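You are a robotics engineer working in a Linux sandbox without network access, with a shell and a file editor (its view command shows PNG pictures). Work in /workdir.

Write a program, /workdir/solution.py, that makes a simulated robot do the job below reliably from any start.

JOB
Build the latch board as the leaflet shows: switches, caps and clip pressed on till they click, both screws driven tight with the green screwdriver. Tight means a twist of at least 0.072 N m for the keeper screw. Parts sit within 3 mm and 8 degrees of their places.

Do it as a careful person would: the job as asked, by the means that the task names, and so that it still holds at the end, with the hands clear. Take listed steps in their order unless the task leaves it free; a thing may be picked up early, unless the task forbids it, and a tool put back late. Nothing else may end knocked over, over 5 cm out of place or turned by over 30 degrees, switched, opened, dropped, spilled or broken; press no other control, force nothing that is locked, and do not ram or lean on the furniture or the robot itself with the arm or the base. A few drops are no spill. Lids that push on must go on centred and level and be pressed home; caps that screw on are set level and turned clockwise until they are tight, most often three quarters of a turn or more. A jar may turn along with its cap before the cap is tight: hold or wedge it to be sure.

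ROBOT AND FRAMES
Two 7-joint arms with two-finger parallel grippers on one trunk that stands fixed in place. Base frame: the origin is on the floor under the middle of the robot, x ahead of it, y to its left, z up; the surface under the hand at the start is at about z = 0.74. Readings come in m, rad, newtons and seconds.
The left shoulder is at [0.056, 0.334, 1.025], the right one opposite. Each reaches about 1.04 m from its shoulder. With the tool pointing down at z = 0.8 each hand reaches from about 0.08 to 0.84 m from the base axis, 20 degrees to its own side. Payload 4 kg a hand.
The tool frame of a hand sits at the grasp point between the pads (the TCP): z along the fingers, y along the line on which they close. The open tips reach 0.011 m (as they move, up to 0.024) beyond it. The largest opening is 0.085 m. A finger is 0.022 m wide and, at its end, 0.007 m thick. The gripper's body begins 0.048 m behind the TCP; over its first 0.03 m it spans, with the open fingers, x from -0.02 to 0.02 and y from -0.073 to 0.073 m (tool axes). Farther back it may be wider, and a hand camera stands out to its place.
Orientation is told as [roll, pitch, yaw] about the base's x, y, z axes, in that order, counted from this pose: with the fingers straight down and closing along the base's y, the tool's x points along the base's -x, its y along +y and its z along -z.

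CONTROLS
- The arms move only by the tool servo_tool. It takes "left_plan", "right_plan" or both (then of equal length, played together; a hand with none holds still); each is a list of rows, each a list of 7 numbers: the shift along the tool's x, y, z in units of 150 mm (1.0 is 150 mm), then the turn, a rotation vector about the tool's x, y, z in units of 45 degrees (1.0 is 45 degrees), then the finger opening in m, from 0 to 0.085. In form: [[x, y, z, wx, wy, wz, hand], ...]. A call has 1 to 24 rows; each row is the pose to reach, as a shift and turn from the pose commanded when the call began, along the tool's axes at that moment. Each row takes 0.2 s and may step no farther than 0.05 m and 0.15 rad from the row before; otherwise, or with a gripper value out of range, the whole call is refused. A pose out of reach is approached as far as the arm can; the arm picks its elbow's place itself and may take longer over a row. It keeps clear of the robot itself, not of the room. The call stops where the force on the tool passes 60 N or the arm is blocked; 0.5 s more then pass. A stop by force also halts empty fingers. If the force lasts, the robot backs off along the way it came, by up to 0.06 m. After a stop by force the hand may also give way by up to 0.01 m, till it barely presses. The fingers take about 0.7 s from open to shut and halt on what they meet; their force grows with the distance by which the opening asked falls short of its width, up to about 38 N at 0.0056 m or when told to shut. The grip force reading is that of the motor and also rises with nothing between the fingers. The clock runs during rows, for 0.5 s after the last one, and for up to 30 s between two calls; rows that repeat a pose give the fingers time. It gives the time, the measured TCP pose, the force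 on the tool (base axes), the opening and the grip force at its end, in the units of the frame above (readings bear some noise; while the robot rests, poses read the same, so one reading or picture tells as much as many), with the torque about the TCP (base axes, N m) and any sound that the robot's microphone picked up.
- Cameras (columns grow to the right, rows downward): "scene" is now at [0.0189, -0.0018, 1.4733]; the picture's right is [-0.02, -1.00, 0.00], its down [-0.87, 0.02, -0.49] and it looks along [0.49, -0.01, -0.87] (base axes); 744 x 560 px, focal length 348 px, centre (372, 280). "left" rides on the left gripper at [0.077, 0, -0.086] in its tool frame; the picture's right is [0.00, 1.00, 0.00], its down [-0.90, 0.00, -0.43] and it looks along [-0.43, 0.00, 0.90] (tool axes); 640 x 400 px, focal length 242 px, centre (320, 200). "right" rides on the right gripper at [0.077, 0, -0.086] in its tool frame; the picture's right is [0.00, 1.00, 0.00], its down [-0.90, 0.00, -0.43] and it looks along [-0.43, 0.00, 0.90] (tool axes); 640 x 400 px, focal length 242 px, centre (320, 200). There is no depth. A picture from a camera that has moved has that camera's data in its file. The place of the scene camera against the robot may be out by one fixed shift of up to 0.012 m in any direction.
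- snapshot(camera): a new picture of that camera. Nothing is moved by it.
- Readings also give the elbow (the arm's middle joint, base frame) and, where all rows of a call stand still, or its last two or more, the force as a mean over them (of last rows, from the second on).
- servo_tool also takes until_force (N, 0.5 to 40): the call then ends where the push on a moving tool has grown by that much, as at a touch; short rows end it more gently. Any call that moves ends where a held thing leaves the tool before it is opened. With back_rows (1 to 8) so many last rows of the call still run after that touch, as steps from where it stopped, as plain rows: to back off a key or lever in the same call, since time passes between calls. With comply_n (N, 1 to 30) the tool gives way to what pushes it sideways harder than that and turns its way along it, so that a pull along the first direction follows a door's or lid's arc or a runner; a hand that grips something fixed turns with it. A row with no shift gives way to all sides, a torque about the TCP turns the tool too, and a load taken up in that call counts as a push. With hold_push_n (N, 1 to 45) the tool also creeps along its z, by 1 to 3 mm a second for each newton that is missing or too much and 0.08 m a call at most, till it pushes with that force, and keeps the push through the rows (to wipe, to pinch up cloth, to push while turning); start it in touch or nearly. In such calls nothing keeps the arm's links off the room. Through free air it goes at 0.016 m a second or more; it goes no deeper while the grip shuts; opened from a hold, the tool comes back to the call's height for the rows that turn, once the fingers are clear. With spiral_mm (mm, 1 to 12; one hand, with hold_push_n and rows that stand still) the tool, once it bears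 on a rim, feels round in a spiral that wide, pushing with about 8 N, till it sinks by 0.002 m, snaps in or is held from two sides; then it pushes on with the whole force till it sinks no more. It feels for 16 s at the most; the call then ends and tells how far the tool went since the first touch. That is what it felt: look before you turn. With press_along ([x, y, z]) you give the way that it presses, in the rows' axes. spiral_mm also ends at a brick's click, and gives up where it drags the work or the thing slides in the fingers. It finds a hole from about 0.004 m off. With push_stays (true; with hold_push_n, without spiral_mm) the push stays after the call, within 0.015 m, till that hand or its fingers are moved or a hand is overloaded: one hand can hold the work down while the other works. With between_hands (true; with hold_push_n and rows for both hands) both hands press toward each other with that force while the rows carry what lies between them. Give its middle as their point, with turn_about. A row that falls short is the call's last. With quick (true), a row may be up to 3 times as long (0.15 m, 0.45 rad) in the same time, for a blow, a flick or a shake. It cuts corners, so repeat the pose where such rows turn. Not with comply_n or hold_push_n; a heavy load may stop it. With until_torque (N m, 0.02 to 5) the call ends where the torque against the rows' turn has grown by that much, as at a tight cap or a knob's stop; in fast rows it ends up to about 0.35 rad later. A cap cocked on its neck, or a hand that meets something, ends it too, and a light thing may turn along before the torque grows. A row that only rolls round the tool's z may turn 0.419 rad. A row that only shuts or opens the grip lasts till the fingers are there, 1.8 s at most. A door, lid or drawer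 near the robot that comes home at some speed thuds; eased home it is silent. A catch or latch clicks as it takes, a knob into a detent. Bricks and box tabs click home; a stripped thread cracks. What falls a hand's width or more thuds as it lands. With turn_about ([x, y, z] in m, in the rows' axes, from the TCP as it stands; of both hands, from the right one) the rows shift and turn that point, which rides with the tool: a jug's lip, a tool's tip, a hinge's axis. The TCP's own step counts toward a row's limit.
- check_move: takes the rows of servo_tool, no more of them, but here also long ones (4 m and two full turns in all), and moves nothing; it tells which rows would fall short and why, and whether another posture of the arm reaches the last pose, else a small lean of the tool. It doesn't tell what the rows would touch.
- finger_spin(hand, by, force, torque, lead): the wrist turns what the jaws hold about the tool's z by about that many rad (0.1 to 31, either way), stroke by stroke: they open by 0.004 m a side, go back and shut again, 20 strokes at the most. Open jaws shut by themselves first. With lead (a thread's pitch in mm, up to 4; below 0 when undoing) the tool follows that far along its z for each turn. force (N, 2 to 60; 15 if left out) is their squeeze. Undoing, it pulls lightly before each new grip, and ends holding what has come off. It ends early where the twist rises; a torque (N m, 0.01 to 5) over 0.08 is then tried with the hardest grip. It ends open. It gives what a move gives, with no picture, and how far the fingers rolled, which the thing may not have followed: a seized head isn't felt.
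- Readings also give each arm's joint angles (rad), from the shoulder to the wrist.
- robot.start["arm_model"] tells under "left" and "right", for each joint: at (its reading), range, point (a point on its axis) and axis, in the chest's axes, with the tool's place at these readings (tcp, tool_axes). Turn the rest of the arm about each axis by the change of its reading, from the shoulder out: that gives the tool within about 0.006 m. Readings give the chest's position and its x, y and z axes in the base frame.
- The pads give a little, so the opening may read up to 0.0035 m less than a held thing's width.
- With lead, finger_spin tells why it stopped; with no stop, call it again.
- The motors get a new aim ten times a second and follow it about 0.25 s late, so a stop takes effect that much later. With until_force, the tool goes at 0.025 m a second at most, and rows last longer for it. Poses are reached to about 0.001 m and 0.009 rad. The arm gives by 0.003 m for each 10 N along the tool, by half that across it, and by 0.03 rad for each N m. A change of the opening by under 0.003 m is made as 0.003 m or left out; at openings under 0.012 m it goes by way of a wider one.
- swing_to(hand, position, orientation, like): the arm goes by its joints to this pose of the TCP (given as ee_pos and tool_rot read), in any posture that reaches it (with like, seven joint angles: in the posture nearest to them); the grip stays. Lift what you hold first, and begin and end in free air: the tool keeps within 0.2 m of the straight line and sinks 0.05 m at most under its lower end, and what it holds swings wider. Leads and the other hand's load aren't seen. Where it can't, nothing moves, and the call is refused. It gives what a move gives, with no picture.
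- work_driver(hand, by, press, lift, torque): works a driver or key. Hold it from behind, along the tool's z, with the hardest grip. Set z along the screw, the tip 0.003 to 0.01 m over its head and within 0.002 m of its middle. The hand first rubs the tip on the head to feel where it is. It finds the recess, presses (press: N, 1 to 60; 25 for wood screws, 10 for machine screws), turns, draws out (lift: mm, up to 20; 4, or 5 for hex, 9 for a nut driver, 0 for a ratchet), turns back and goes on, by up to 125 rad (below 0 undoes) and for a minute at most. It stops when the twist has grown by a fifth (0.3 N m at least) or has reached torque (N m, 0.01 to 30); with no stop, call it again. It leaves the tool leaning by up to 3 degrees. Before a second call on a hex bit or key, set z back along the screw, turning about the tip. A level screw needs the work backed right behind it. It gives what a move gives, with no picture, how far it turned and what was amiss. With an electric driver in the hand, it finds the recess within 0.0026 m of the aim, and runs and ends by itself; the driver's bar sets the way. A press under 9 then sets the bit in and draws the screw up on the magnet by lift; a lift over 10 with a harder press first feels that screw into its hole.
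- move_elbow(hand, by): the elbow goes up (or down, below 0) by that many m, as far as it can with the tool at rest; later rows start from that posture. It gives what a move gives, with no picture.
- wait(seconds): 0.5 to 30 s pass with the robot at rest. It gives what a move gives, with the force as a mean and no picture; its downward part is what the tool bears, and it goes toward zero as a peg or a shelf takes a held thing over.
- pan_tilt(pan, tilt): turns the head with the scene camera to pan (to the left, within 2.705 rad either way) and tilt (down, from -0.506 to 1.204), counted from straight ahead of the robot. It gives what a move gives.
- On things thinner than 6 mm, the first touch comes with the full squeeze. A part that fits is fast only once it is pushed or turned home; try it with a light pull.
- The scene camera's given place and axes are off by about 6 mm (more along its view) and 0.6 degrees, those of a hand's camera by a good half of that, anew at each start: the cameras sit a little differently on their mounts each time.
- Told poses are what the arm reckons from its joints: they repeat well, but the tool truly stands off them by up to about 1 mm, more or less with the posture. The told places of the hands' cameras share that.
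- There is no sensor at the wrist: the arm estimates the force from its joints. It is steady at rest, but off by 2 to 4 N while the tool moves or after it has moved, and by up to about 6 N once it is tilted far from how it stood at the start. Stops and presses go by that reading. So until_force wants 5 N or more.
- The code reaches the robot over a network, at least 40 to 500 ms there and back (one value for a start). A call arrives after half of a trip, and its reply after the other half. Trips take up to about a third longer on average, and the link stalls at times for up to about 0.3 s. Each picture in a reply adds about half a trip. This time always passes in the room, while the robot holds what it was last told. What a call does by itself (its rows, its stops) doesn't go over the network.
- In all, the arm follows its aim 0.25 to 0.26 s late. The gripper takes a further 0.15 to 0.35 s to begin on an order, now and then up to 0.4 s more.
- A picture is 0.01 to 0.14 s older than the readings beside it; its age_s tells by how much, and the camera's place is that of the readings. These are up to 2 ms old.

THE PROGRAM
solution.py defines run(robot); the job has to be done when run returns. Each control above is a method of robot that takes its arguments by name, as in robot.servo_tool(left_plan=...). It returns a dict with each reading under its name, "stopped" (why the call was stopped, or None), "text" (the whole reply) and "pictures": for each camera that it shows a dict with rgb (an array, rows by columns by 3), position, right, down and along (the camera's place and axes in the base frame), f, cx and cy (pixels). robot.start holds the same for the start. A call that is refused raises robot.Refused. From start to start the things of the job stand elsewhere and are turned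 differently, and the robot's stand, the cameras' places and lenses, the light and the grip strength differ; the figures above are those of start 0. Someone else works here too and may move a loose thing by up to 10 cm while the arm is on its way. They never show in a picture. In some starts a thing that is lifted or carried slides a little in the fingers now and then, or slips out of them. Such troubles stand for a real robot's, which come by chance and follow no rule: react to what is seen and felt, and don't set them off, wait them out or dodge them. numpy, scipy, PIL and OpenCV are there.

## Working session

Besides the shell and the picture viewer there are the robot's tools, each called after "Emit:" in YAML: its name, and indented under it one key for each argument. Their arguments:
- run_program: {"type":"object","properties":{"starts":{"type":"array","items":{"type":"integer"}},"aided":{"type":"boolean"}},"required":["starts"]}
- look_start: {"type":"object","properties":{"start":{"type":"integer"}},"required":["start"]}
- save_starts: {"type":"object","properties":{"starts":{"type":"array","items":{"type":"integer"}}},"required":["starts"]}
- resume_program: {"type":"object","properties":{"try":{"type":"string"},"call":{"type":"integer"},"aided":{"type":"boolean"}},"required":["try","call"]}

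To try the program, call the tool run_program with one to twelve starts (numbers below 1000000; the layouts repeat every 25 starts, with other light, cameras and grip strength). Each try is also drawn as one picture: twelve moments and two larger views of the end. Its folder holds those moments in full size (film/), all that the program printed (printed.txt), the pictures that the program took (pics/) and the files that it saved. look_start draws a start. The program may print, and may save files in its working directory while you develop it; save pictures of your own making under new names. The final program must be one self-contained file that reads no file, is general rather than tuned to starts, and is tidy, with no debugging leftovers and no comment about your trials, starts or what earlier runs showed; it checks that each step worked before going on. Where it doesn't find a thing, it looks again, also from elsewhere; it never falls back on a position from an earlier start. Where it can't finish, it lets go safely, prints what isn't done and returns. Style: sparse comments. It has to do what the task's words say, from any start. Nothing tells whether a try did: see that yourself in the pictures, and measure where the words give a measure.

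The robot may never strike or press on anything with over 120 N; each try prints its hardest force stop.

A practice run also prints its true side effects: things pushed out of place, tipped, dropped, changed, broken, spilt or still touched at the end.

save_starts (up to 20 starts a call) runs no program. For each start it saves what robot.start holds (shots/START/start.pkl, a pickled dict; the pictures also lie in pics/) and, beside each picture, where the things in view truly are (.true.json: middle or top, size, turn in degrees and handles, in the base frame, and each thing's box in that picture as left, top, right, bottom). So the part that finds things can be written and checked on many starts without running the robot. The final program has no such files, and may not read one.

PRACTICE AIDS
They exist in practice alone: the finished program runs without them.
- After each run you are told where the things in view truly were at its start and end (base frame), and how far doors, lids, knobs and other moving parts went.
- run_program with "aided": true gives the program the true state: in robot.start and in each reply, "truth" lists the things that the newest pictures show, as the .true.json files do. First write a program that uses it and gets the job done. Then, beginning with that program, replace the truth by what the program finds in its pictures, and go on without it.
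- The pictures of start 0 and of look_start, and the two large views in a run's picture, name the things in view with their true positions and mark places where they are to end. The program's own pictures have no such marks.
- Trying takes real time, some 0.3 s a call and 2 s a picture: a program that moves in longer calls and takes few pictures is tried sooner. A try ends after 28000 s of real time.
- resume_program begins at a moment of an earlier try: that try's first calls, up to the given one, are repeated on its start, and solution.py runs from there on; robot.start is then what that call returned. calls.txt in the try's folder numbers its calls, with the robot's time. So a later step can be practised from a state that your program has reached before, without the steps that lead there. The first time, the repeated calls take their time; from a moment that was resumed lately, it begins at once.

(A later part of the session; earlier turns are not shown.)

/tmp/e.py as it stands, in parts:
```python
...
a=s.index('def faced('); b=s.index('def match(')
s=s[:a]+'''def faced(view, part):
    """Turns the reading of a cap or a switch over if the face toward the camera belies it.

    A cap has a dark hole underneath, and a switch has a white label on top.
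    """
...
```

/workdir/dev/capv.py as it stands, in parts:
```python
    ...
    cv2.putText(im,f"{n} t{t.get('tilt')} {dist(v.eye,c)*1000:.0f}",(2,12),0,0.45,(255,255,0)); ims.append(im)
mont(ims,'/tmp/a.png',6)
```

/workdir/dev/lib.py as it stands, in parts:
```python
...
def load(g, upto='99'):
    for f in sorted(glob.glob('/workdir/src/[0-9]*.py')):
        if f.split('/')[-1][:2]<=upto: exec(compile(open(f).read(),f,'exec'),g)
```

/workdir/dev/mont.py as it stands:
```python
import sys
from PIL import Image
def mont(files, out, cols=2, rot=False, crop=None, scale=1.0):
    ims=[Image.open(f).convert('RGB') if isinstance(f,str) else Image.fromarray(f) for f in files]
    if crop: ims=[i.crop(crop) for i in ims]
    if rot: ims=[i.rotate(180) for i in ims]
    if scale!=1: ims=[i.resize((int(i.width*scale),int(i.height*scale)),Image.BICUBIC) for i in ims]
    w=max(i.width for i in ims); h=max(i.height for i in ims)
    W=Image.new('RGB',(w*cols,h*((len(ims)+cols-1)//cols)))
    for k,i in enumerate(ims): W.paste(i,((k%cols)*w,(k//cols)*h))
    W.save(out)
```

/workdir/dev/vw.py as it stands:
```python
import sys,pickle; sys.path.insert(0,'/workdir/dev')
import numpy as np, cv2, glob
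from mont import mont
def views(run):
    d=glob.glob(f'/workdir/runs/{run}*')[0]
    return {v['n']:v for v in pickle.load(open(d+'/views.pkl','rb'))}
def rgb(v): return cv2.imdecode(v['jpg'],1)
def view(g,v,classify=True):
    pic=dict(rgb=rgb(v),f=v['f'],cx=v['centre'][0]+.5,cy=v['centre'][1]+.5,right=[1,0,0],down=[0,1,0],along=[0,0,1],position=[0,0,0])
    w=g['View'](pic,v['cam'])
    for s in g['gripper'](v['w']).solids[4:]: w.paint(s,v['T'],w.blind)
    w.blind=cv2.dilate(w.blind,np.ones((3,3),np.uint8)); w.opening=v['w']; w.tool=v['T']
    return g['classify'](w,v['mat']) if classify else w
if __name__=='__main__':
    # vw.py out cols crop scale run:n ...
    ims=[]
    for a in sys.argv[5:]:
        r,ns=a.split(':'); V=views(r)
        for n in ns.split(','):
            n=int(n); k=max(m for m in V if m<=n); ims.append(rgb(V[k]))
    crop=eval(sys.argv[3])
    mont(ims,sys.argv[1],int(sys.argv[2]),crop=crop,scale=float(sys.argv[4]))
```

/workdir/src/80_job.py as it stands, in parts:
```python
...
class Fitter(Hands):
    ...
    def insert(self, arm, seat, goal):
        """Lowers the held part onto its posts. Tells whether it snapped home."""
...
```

```bash
cd /workdir; awk '$1>=180 && $1<=237' runs/043_start108/log.txt | cut -c1-260; grep "measure_board" runs/043_start108/log.txt | awk '{print $1, $7}' | head -30 | tr '\n' ';'
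```

```text
 180    327    = measure_hold pic180 ok True d[0.3 0.  0.2] r[0.  0.1 0. ]
 180    327    = measure_board (pic180) found 0.69 d[-0.8  0.9 -1. ] r[ 0.  -0.   0.2]
 182    330    . r 5 {'until_force': 6} [643.5   5.6 786.1] F [-2.8 -0.4  6.9] Mz0.14 w13.6 
 183    332    . r 8 {'hold_push_n': 30} [642.8   5.5 784.1] F [-1.7 -0.5 31.3] Mz0.14 w13.6 heard: snap
 184    333   = insert True
 187    336    = measure_board (pic187) found 0.419 d[-0.6 -0.3  0.7] r[-0.  -0.  -0.1]
 187    336   = verify pic187 [-1.5  0.5  2.9] r[-0.  -0.7 -0. ]
 187    336   inspect  [641.6   6.3 758.7] 0.153 (pic187)
 191    348   = inspect pic191
 191    348    = measure_board (pic191) found 0.47 d[-0.1 -0.2  1. ] r[-0.  -0.   0.4]
 191    348   = verify pic191 [1.1 0.3 0.1] r[-0.2  0.4 -0.1]
 191    348  install  <cap 24,0>
 191    348   take  cap ..
 191    348    = find (<cap r0 [ 672.7 -247.6] yaw116 s0.88> <cap r0 [544.4 211. ] yaw107 s0.88> <cap r0 [466.7 170.8] yaw86 s0.93>)
 191    348    = plan <T R w14/26 lean0 roll0 st0.0 ->-1 g[ 0.   0.  20.3]>
 195    359    = approach <cap r0 [ 671.6 -246.6] yaw118 s0.80>
 195    359    pick  <cap r0 [ 671.6 -246.6] yaw118 s0.80> <T R w14/26 lean0 roll0 st0.0 ->-1 g[ 0.   0.  20.3]>
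 197    363     . r 6 {'until_force': 6} [ 671.6 -246.6  763.5] F [-0.5 -0.6  3.6] Mz0.28 w26.4 stopped in row 6 (right hand): FORCE
 199    366   = take <T R w14/26 lean0 roll0 st0.0 ->-1 g[ 0.   0.  20.3]>
 199    366   insert  R <cap 24,0> [642.1 -53.9 759.7][  0.1  -0.  -89.5]
 201    371    = measure_hold pic201 ok True d[-0.   0.1  0. ] r[ 0.   0.4 -0. ]
 201    371    = measure_board (pic201) found 0.405 d[-2.   0.9  0.2] r[0.  0.  0.4]
 203    374    . r 6 {'until_force': 6} [641.1 -53.  787.6] F [ 0.  -2.1  7.5] Mz0.13 w14.0 
 204    377    . r 8 {'hold_push_n': 30} [640.8 -53.2 785.1] F [ 1.2 -2.4 31.4] Mz0.12 w14.0 heard: snap
 205    378   = insert True
 208    380    = measure_board (pic208) found 0.2 d[0. 0. 0.] r[0. 0. 0.]
 208    380   = verify pic208 [-2.5  1.2 -0.1] r[ 0.7  0.1 -0. ]
 208    380   inspect  [640.1 -53.  759.8] 0.153 (pic208)
 212    390   = inspect pic212
 212    390    = measure_board (pic212) found 0.252 d[0. 0. 0.] r[0. 0. 0.]
 212    390   = verify pic212 [-1.5  0.1 -0. ] r[0.  0.2 0. ]
 212    390  install  <cap -45,-30>
 212    390   take  cap ..
 212    390    = find (<cap r0 [544.4 211. ] yaw107 s0.88> <cap r0 [466.7 170.8] yaw86 s0.93>)
 212    390    = plan <T L w14/26 lean0 roll0 st0.0 ->-1 g[ 0.   0.  20.3]>
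 214    394    = approach <cap r0 [544.5 212.1] yaw97 s0.86>
 214    394    pick  <cap r0 [544.5 212.1] yaw97 s0.86> <T L w14/26 lean0 roll0 st0.0 ->-1 g[ 0.   0.  20.3]>
 216    398     . l 5 {'until_force': 6} [544.7 211.9 763.4] F [-1.6 -0.1  2.9] Mz0.15 w25.6 stopped in row 5 (left hand): FORCE
 218    400   = take <T L w14/26 lean0 roll0 st0.0 ->-1 g[ 0.   0.  20.3]>
 218    400   insert  L <cap -45,-30> [609.   15.5 759.8][  0.1  -0.  -89.1]
 221    407    = measure_hold pic221 ok True d[-0.4 -0.1 -0. ] r[ 0.   0.3 -0. ]
 221    407    = measure_board (pic221) found 0.213 d[ 0. -0.  0.] r[0. 0. 0.]
 223    410    . l 6 {'until_force': 6} [609.6  16.3 794.5] F [-0.7 -0.1  2.3] Mz0.09 w13.6 stopped in row 4 (left hand): FORCE
 224    427    . l 3 {'hold_push_n': 10, 'spiral_mm': 3} [611.4  19.  793.9] F [-3.  -0.9 10.3] Mz0.06 w13.6 the left tool went since the first touch: [0.0014, 0.0036, -0.0007]
 227    429    = measure_hold pic227 ok True d[ 0.1 -0.1 -0. ] r[ 0.   0.2 -0. ]
 227    429    = measure_board (pic227) found 0.0911 d[ 0. -0.  0.] r[0. 0. 0.]
 229    432    . l 5 {'until_force': 6} [610.   15.2 787.5] F [-1.4 -0.5  6.7] Mz0.22 w13.6 
 230    434    . l 8 {'hold_push_n': 30} [609.8  15.2 787.1] F [-1.3 -1.1 31.9] Mz0.23 w13.6 
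 231    436   = insert False
 233    438   press  <cap -45,-30>
 234    438     = measure_board (pic234) found 0.116 d[ 0. -0.  0.] r[0. 0. 0.]
 234    438    = verify pic234 [0.5 0.2 3.1] r[-0.1  0.3 -0. ]
 237    443     . l 8 {'until_force': 6} [611.    9.2 797.3] F [-0.8 -1.3  2.8] Mz0.00 w0.0 stopped in row 6 (left hand): FORCE
 237    443    = touch 0.0031
58 0.752;63 0.746;69 0.751;80 0.68;85 0.708;91 0.706;101 0.713;106 0.695;112 0.718;122 0.709;127 0.72;149 0.715;154 0.721;165 0.69;170 0.684;180 0.69;187 0.419;191 0.47;201 0.405;208 0.2;212 0.252;221 0.213;227 0.0911;234 0.116;242 0.121;248 0.129;254 0.0835;256 0.0672;258 0.0689;273 pic271;
```

```bash
cd /workdir; awk '$1>=100 && $1<=420' runs/043_start102/log.txt | grep -v "inspect\|= find\|= plan \|= approach\| pick \|= take" | sed -n '/install  <clip/,$p' | cut -c1-230 | head -150
```

```text
 298    627  install  <clip 72,0>
 298    627   take  clip ..
 302    639     . l 6 {'until_force': 6} [545.  -89.4 766.1] F [-0.5 -0.6  1.1] Mz0.11 w25.7 stopped in row 6 (left hand): FORCE
 305    642    = measure_hold pic305 ok True d[-0.6 -0.1  0.1] r[-0.1  0.6  0.2]
 305    642    lay_down  L [510.  87. 740.][  -0.   -0. -120.] 0
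 308    651     . l 6 {'until_force': 6} [520.  104.6 763.7] F [-2.  -3.5 -0.8] Mz0.12 w14.0 stopped in row 6 (left hand): FORCE
 315    664     . l 5 {'until_force': 6} [510.2  87.2 763.9] F [-0.1  1.2  1.8] Mz0.08 w26.5 stopped in row 5 (left hand): FORCE
 317    666   insert  L <clip 72,0> [643.   -1.1 750.3][  0.1  -0.  -90.1]
 319    669    = measure_hold pic319 ok True d[-0.8  0.  -0. ] r[ 0.   0.  -0.3]
 319    669    = measure_board (pic319) found 0.194 d[0. 0. 0.] r[0. 0. 0.]
 321    672    . l 6 {'until_force': 6} [644.2  -1.3 784.5] F [ 0.4 -2.1  0.8] Mz0.03 w14.0 stopped in row 4 (left hand): FORCE
 322    678    . l 3 {'hold_push_n': 10, 'spiral_mm': 3} [645.4  -3.3 778.7] F [ 1.  -0.7  0. ] Mz0.04 w14.0 the left tool went since the first touch: [0.0013, -0.0019, -0.0058] | stopped in row 3 (left hand): it sank and bears ag
 325    681    = measure_hold pic325 ok True d[0.  0.  0.1] r[-0.   0.4  0.2]
 325    681    = measure_board (pic325) found 0.184 d[0. 0. 0.] r[0. 0. 0.]
 327    685    . l 5 {'until_force': 6} [644.6  -1.5 778.7] F [-1.2 -0.4 -2.9] Mz0.20 w14.0 stopped in row 5 (left hand): FORCE
 328    696    . l 3 {'hold_push_n': 10, 'spiral_mm': 3} [636.5  -1.  778.2] F [-0.3 -1.9  6.3] Mz-0.08 w14.0 the left tool went since the first touch: [-0.0086, 0.0009, -0.0006]
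 329    698    . l 8 {'hold_push_n': 30} [636.2  -0.8 778.2] F [-0.8 -0.8 31.4] Mz-0.05 w14.0 
 330    700   = insert False
 332    703   press  <clip 72,0>
 333    703     = measure_board (pic333) found 0.137 d[0. 0. 0.] r[0. 0. 0.]
 333    703    = verify pic333 NONE
 336    708     . l 7 {'until_force': 6} [645.   -1.9 794.6] F [1.6 0.8 0.7] Mz0.05 w0.0 stopped in row 5 (left hand): FORCE
 336    708    = touch 0.00206
 337    711    . l 8 {'hold_push_n': 30} [644.6  -1.6 794.1] F [ 2.5  0.6 30.5] Mz0.04 w0.0 
 338    713    . l 8 {'hold_push_n': 38} [644.4  -1.6 794.1] F [ 2.2  0.3 39.6] Mz0.08 w0.0 
 339    716    . l 8 {'hold_push_n': 45} [644.7  -1.5 794.8] F [0.  0.3 2.4] Mz0.07 w0.0 stopped in row 8 (left hand): the arm was blocked
 341    717     = measure_board (pic341) found 0.115 d[0. 0. 0.] r[0. 0. 0.]
 341    717    = verify pic341 NONE
 344    722     . l 8 {'until_force': 6} [644.7  -2.1 794.7] F [-0.9 -1.3 -0.6] Mz0.17 w0.0 stopped in row 6 (left hand): FORCE
 344    722    = touch 0.00216
 345    725    . l 8 {'hold_push_n': 45} [644.6  -1.3 794.6] F [-0.8 -0.6  1.1] Mz0.07 w0.0 stopped in row 8 (left hand): the arm was blocked
 347    727     = measure_board (pic347) found 0.148 d[0. 0. 0.] r[0. 0. 0.]
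 347    727    = verify pic347 [ 0.7  0.4 -0.1] r[-0.  -0.  -0.1]
 350    732     . l 8 {'until_force': 6} [644.6  -1.9 794.7] F [-1.7 -0.8 -0.2] Mz0.08 w0.0 stopped in row 6 (left hand): FORCE
 350    732    = touch 0.00216
 351    735    . l 8 {'hold_push_n': 45} [644.7  -1.5 794.7] F [-2.6  0.   1.7] Mz0.05 w0.0 stopped in row 8 (left hand): the arm was blocked
 352    736   = press False
 353    736    = measure_board (pic353) found 0.162 d[0. 0. 0.] r[0. 0. 0.]
 353    736   = verify pic353 [ 1.4 -0.9 -0.1] r[-0.   0.8 -0.1]
 353    736  !! install Trouble the clip was not on its seat
 353    736  recover  the clip was not on its seat
 353    736  install  <clip 72,0>
 353    736   take  clip ..
 357    749     lose  <clip r0 [644.3  -1.9] yaw-90 s1.00>
 357    749      search  clip [644.3  -1.9 759.2] (0.26 0.2 0.26)
 366    773      = search False
 366    773     search  clip [855.9 263.4 740. ] (0.173 0.173)
 372    786     = search False
 372    786     search  clip [ 606.1 -144.9  740. ] (0.173 0.173)
 379    807     = search False
 379    807     search  clip [ 853.5 -520.5  740. ] (0.173 0.173)
 389    828     = search False
 389    828     survey 
 417    872     search  clip [854.5 260.5 740. ] (0.173 0.173)
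```

```bash
cd /workdir; python - <<'E'
import sys; sys.path.insert(0,'dev')
from vw import *
V=views('043_start100'); ks=[k for k in V if 615<=k<=662]; print(ks)
ims=[]
for k in ks[:12]:
    im=rgb(V[k]).copy(); cv2.putText(im,str(k),(4,22),0,0.8,(255,0,0),2); ims.append(im)
mont(ims,'/tmp/a.png',3,scale=0.8)
E
awk '$1>=619 && $1<=637' runs/043_start100/calls.txt; python - <<'E'
import pickle,numpy as np
np.set_printoptions(precision=3,suppress=True)
for n,j in pickle.load(open('/workdir/runs/043_start100/joints.pkl','rb')):
    if 622<=n<=634: print(n,np.array(j['left_ee_pos']),np.array(j['left_tool_rot']),np.array(j['right_ee_pos']))
E
```

```text
[619, 627, 635, 636, 642, 643, 652, 656, 659, 661]
619 1227.1 s snapshot
620 1228.4 s servo_tool
621 1229.5 s servo_tool
622 1231.9 s servo_tool
623 1238.0 s servo_tool
624 1239.3 s servo_tool
625 1240.6 s servo_tool
626 1245.8 s servo_tool
627 1245.8 s snapshot
628 1246.9 s servo_tool
629 1247.9 s servo_tool
630 1250.8 s servo_tool
631 1253.0 s servo_tool
632 1254.7 s servo_tool
633 1256.8 s servo_tool
634 1259.6 s servo_tool
635 1259.7 s snapshot
636 1259.8 s snapshot
637 1264.8 s servo_tool
622 [ 0.661 -0.009  0.926] [ 0.052 -0.059 -1.22 ] [ 0.331 -0.45   0.95 ]
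623 [ 0.667 -0.007  0.925] [0.014 0.073 3.009] [ 0.331 -0.45   0.95 ]
624 [ 0.667 -0.007  0.925] [0.005 0.073 2.911] [ 0.331 -0.45   0.95 ]
625 [ 0.667 -0.007  0.925] [-0.002  0.068  2.829] [ 0.331 -0.45   0.95 ]
626 [ 0.668 -0.007  0.931] [0.    0.07  2.831] [ 0.331 -0.45   0.95 ]
628 [ 0.667 -0.007  0.946] [0.    0.07  2.831] [ 0.331 -0.45   0.95 ]
629 [ 0.668 -0.008  0.967] [0.    0.07  2.831] [ 0.331 -0.45   0.95 ]
630 [0.5   0.034 0.894] [ 0.775  0.01  -3.133] [ 0.331 -0.45   0.95 ]
631 [0.5   0.034 0.894] [ 0.775  0.01  -3.133] [ 0.368 -0.363  0.932]
632 [0.501 0.034 0.894] [ 0.775  0.012 -3.133] [ 0.406 -0.276  0.915]
633 [0.501 0.034 0.894] [ 0.775  0.012 -3.133] [ 0.45  -0.176  0.895]
634 [0.5   0.034 0.894] [ 0.775  0.01  -3.133] [ 0.5   -0.061  0.872]
```

View /tmp/a.png

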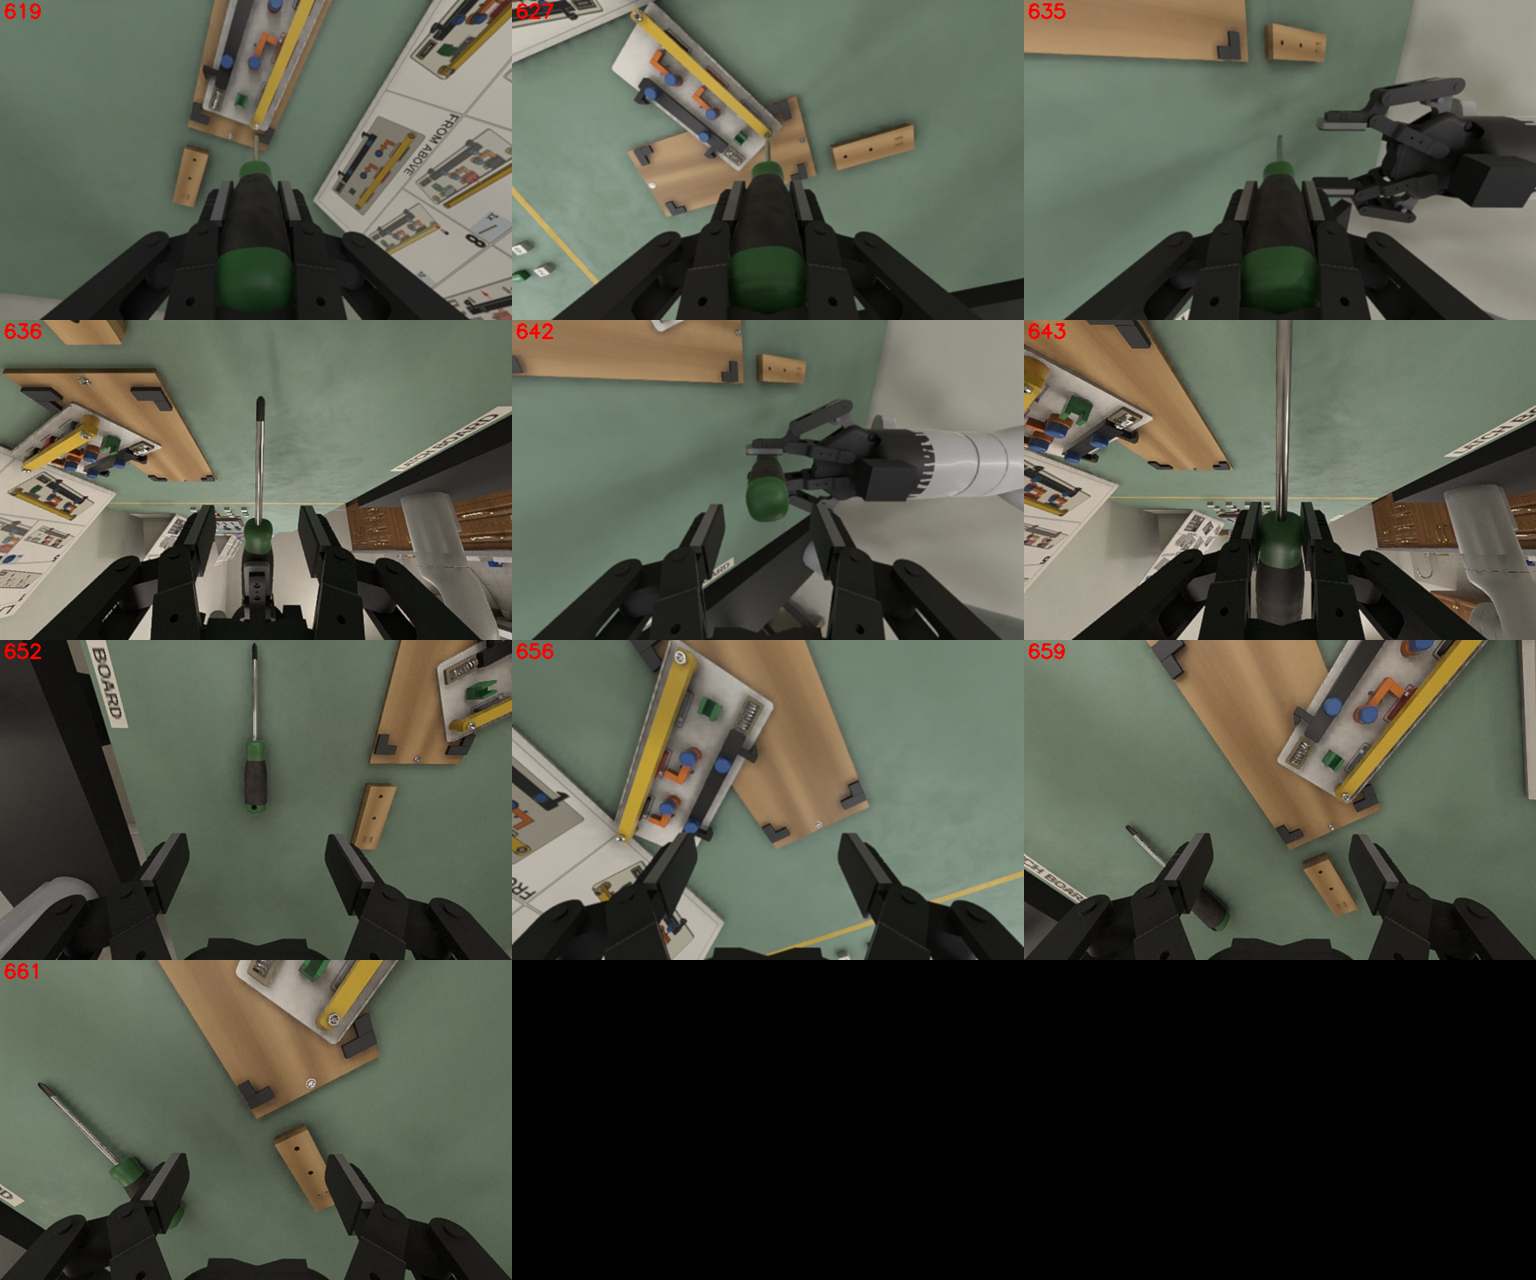

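```bash
cd /workdir; for s in 100 101 102 103 104 105 106 107 109 110 111; do echo -n "$s: "; grep "= measure_board (pic[0-9]*) " runs/043_start$s/log.txt | awk '$1<700{printf "%s:%.0f ", $1, $7*100}' | cut -c1-700; echo; done; grep "line_up" runs/043_start100/log.txt | cut -c1-100
```

```text
100: 58:76 63:73 69:73 77:68 82:72 88:74 96:72 101:75 107:75 116:72 121:72 142:76 147:75 155:69 160:72 168:73 175:71 185:71 192:75 203:71 210:75 218:67 225:29 227:26 229:36 254:28 260:65 268:73 278:68 284:67 312:67 317:61 319:67 327:55 336:68 343:69 354:57 367:58 415:61 415:61 416:61 425:60 434:61 443:63 452:62 461:62 470:62 479:62 488:62 497:60 515:59 546:53 546:53 547:54 556:54 565:56 574:54 583:56 592:55 601:55 610:52 619:53 661:8 

101: 52:68 57:66 63:70 71:64 76:65 82:63 90:62 95:64 101:64 109:66 114:65 124:64 130:64 138:64 143:65 151:62 158:64 166:63 173:62 182:62 189:28 198:58 206:61 237:62 243:60 251:59 257:54 271:64 276:58 278:48 287:46 298:73 306:55 485:49 494:54 534:56 534:56 535:55 544:54 553:55 562:54 571:54 580:54 589:53 598:53 607:54 633:51 633:51 634:51 643:51 652:52 661:53 670:54 679:52 688:50 697:52 

102: 59:65 64:66 70:67 151:68 156:68 162:73 171:63 176:62 183:61 191:68 196:67 204:66 210:67 218:67 223:63 231:68 238:42 240:65 248:60 255:36 258:71 269:71 276:32 278:66 287:59 294:22 296:23 298:29 319:19 325:18 333:14 341:12 347:15 353:16 483:16 489:19 496:16 504:15 510:17 516:18 571:18 578:20 586:23 592:22 598:23 624:24 630:35 639:52 645:66 

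103: 59:70 64:71 70:73 80:70 85:75 91:74 99:73 104:74 110:74 119:76 124:77 133:76 138:74 147:74 152:74 163:70 170:38 172:75 180:73 187:49 197:73 204:73 206:75 214:68 221:74 251:74 259:75 267:72 275:70 295:74 300:70 304:65 324:60 333:80 340:76 351:60 367:66 410:65 410:65 411:64 420:63 429:64 438:63 447:63 458:65 467:63 476:66 485:65 517:61 517:61 518:61 561:63 561:63 562:63 571:64 580:64 589:64 598:66 607:58 616:67 625:63 634:63 677:74 

104: 54:74 59:74 65:71 74:69 79:69 85:69 94:69 99:70 105:70 115:71 120:72 128:70 134:71 142:70 147:68 155:68 162:66 170:67 177:45 185:72 192:44 194:48 202:54 209:60 239:64 247:66 255:62 261:63 274:58 279:59 285:55 309:50 318:69 325:67 363:54 372:64 415:57 415:57 416:58 425:58 434:58 443:59 454:59 465:57 474:58 483:58 492:57 524:49 524:49 525:50 534:53 543:55 552:54 561:50 570:54 579:52 588:55 597:54 639:61 

105: 58:72 63:72 69:74 77:71 82:73 89:73 99:69 104:71 111:71 121:77 127:76 147:78 152:76 226:75 231:75 239:71 246:73 256:71 263:44 265:76 273:77 280:74 291:66 298:66 319:69 325:69 333:67 339:63 353:70 358:64 362:70 386:61 395:73 402:73 414:59 423:63 466:63 466:63 467:64 476:62 485:61 494:63 503:64 512:64 521:64 530:64 539:63 570:64 570:64 571:64 580:63 589:64 598:66 607:64 616:63 625:65 634:67 643:65 684:63 

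106: 56:70 61:69 67:72 77:70 82:71 89:72 101:74 106:79 112:78 121:73 126:71 136:70 141:70 150:61 155:61 164:69 171:46 180:72 187:72 197:76 204:48 214:57 221:55 243:51 251:22 255:32 280:70 286:73 299:71 304:72 306:72 317:56 326:73 334:72 343:64 352:75 406:70 406:70 407:71 416:70 425:70 434:69 443:69 452:69 461:71 470:70 479:70 505:68 505:68 506:68 515:67 524:68 533:69 543:69 552:68 561:70 570:70 579:67 637:71 

107: 58:74 63:76 69:73 77:71 82:74 88:74 110:71 115:70 121:71 146:80 152:78 160:78 165:78 174:78 179:76 187:76 194:77 204:66 210:67 221:73 228:52 244:64 252:68 276:65 283:67 307:68 313:67 328:67 333:59 335:60 357:62 366:74 375:59 426:58 436:63 482:65 482:66 483:67 492:66 501:65 510:67 519:70 528:67 537:67 546:66 555:68 586:69 586:69 587:69 596:68 605:69 614:70 623:71 632:67 641:71 650:69 659:70 

109: 54:62 59:62 66:63 74:61 79:64 85:62 95:74 101:73 107:74 118:67 124:66 132:67 137:68 146:65 152:64 162:59 169:63 177:55 185:36 194:71 201:37 204:43 213:48 220:32 223:36 246:49 254:19 262:28 268:22 282:17 287:28 289:17 298:20 307:21 438:24 446:18 456:21 465:23 486:22 497:16 638:21 648:28 657:24 

110: 55:78 60:80 66:76 74:75 79:76 86:78 108:74 113:75 119:76 131:77 136:77 144:77 149:79 157:78 162:77 172:73 179:75 188:74 195:74 203:73 210:76 218:75 225:32 229:44 249:48 255:38 273:48 279:64 302:70 307:57 309:58 330:58 339:81 347:61 356:57 365:69 407:62 407:62 408:62 417:63 426:62 435:64 444:63 453:64 462:63 471:63 480:63 506:63 506:63 507:63 516:62 525:62 534:60 543:65 552:61 563:61 572:60 581:62 637:66 

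111: 52:78 57:80 63:80 87:71 92:74 98:74 136:72 141:71 147:71 155:72 160:73 169:74 174:73 185:60 190:64 199:67 207:39 210:72 219:66 224:62 234:70 241:70 250:66 257:71 285:70 292:70 301:67 307:68 325:66 330:64 332:61 341:52 351:60 358:71 366:60 375:69 416:65 416:65 417:67 426:65 435:68 444:67 453:66 462:66 471:67 480:67 489:65 515:63 515:64 516:63 525:63 534:62 543:65 552:63 561:63 570:64 579:63 588:66 627:68 

 416    765   = line_up tip [ -1.3   0.8 156.4] head [672.8 164.7 778.7]
 425    788   = line_up tip [ -1.3   0.8 156.4] head [672.6 164.2 778.9]
 434    809   = line_up tip [ -1.3   0.8 156.4] head [672.3 164.4 779. ]
 443    830   = line_up tip [ -1.3   0.9 156.4] head [672.8 164.4 779.1]
 452    852   = line_up tip [ -1.3   0.4 156.4] head [672.9 163.9 779.2]
 461    874   = line_up tip [ -1.3   0.4 156.4] head [672.3 164.4 779.3]
 470    895   = line_up tip [ -1.3   0.6 156.4] head [672.3 164.6 779.3]
 479    916   = line_up tip [ -1.3   0.6 156.4] head [672.3 164.6 779.3]
 488    938   = line_up tip [ -1.3   0.8 156.4] head [672.5 164.4 779.3]
 497    960   = line_up tip [ -1.3   0.8 156.4] head [673.8 164.5 779.3]
 515    992   = line_up tip [ -1.3   0.9 156.4] head [673.5 164.  779.1]
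 547   1053   = line_up tip [ -2.5   0.8 156.2] head [673.  -23.8 779.4]
 556   1075   = line_up tip [ -2.5   0.8 156.2] head [673.1 -23.5 779.3]
 565   1097   = line_up tip [ -2.5   0.7 156.2] head [673.3 -22.2 779.3]
 574   1118   = line_up tip [ -2.5   0.8 156.2] head [673.3 -21.4 779.2]
 583   1140   = line_up tip [ -2.5   1.  156.2] head [673.7 -18.8 779.2]
 592   1162   = line_up tip [ -2.5   1.3 156.2] head [674.1 -17.2 779.2]
 601   1184   = line_up tip [ -2.5   1.3 156.2] head [674.  -17.4 779.1]
 610   1205   = line_up tip [ -2.5   1.3 156.2] head [674.  -16.3 779.1]
 619   1227   = line_up tip [ -2.5   1.5 156.2] head [673.9 -16.7 779.1]
```

```bash
cd /workdir; python - <<'E'
import sys; sys.path.insert(0,'dev')
from vw import *
V=views('043_start108')
ims=[]
for k in (180,187,191,201,208,212):
    im=rgb(V[k]).copy(); cv2.putText(im,str(k),(4,22),0,0.8,(255,0,0),2); ims.append(im)
mont(ims,'/tmp/a.png',2,scale=1.25)
import pickle
np.set_printoptions(precision=4,suppress=True)
for n,j in pickle.load(open('/workdir/runs/043_start108/joints.pkl','rb')):
    if 179<=n<=188: print(n,np.array(j['left_ee_pos']),np.array(j['left_tool_rot']),np.array(j['right_ee_pos']),np.array(j['right_tool_rot']))
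E
```

```text
179 [0.3305 0.4517 0.9488] [-0.004  0.002  1.047] [0.6454 0.0051 0.7966] [-0.002  0.274  2.358]
181 [0.3305 0.4517 0.9488] [-0.004  0.002  1.047] [0.643  0.0058 0.7915] [0.005 0.267 2.36 ]
182 [0.3303 0.4517 0.9488] [-0.004  0.002  1.047] [0.6435 0.0056 0.7861] [-0.004  0.262  2.358]
183 [0.33   0.4515 0.949 ] [-0.005  0.002  1.047] [0.6428 0.0055 0.7841] [-0.031  0.271  2.353]
184 [0.33   0.4515 0.949 ] [-0.005  0.002  1.047] [0.6428 0.0055 0.7841] [-0.031  0.271  2.353]
185 [0.3305 0.4515 0.9489] [-0.004  0.002  1.047] [0.6433 0.0052 0.7833] [-0.028  0.27   2.353]
186 [0.3306 0.4515 0.9488] [-0.004  0.002  1.047] [0.6387 0.0029 0.795 ] [-0.014  0.267  2.358]
188 [0.3305 0.4514 0.9489] [-0.004  0.002  1.047] [ 0.4301 -0.2995  0.9082] [ 0.079 -0.03  -2.009]
```

View /tmp/a.png

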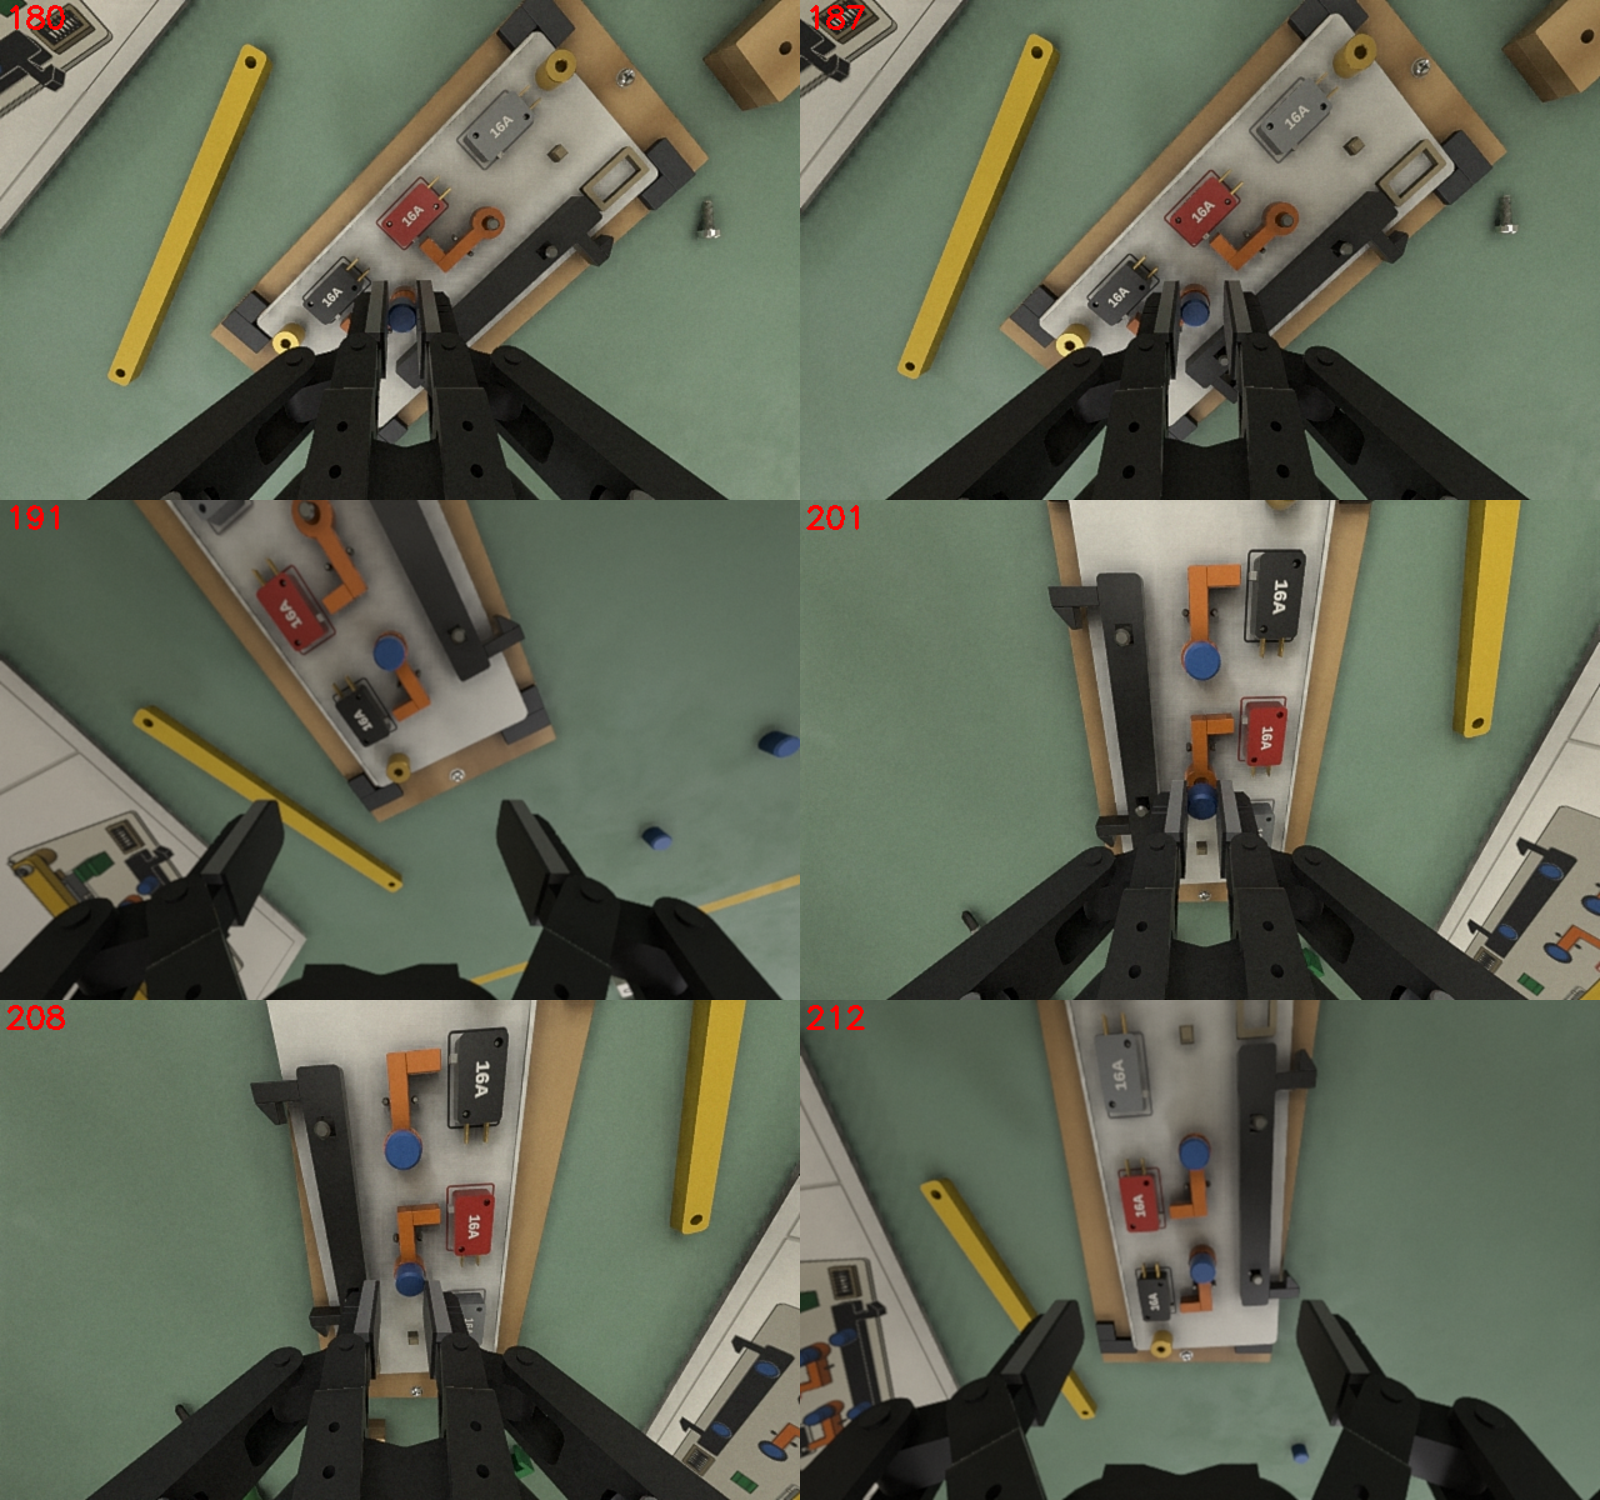

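```bash
cd /workdir && wc -l src/*.py && ls runs* 2>/dev/null | tail -20; ls
```

```text
    61 src/00_head.py
   144 src/10_shapes.py
   125 src/20_fit.py
   128 src/30_models.py
   233 src/40_arm.py
    64 src/50_kinds.py
   269 src/55_seeing.py
   165 src/60_bench.py
   104 src/62_strays.py
   216 src/65_plan.py
   375 src/70_hands.py
   273 src/80_job.py
   315 src/90_driver.py
  2472 total
041_start19
041_start20
041_start21
041_start22
041_start23
041_start24
041_start37
042_start22
043_start100
043_start101
043_start102
043_start103
043_start104
043_start105
043_start106
043_start107
043_start108
043_start109
043_start110
043_start111
dev
log.txt
pics
runs
shots
solution.py
src
start0
```

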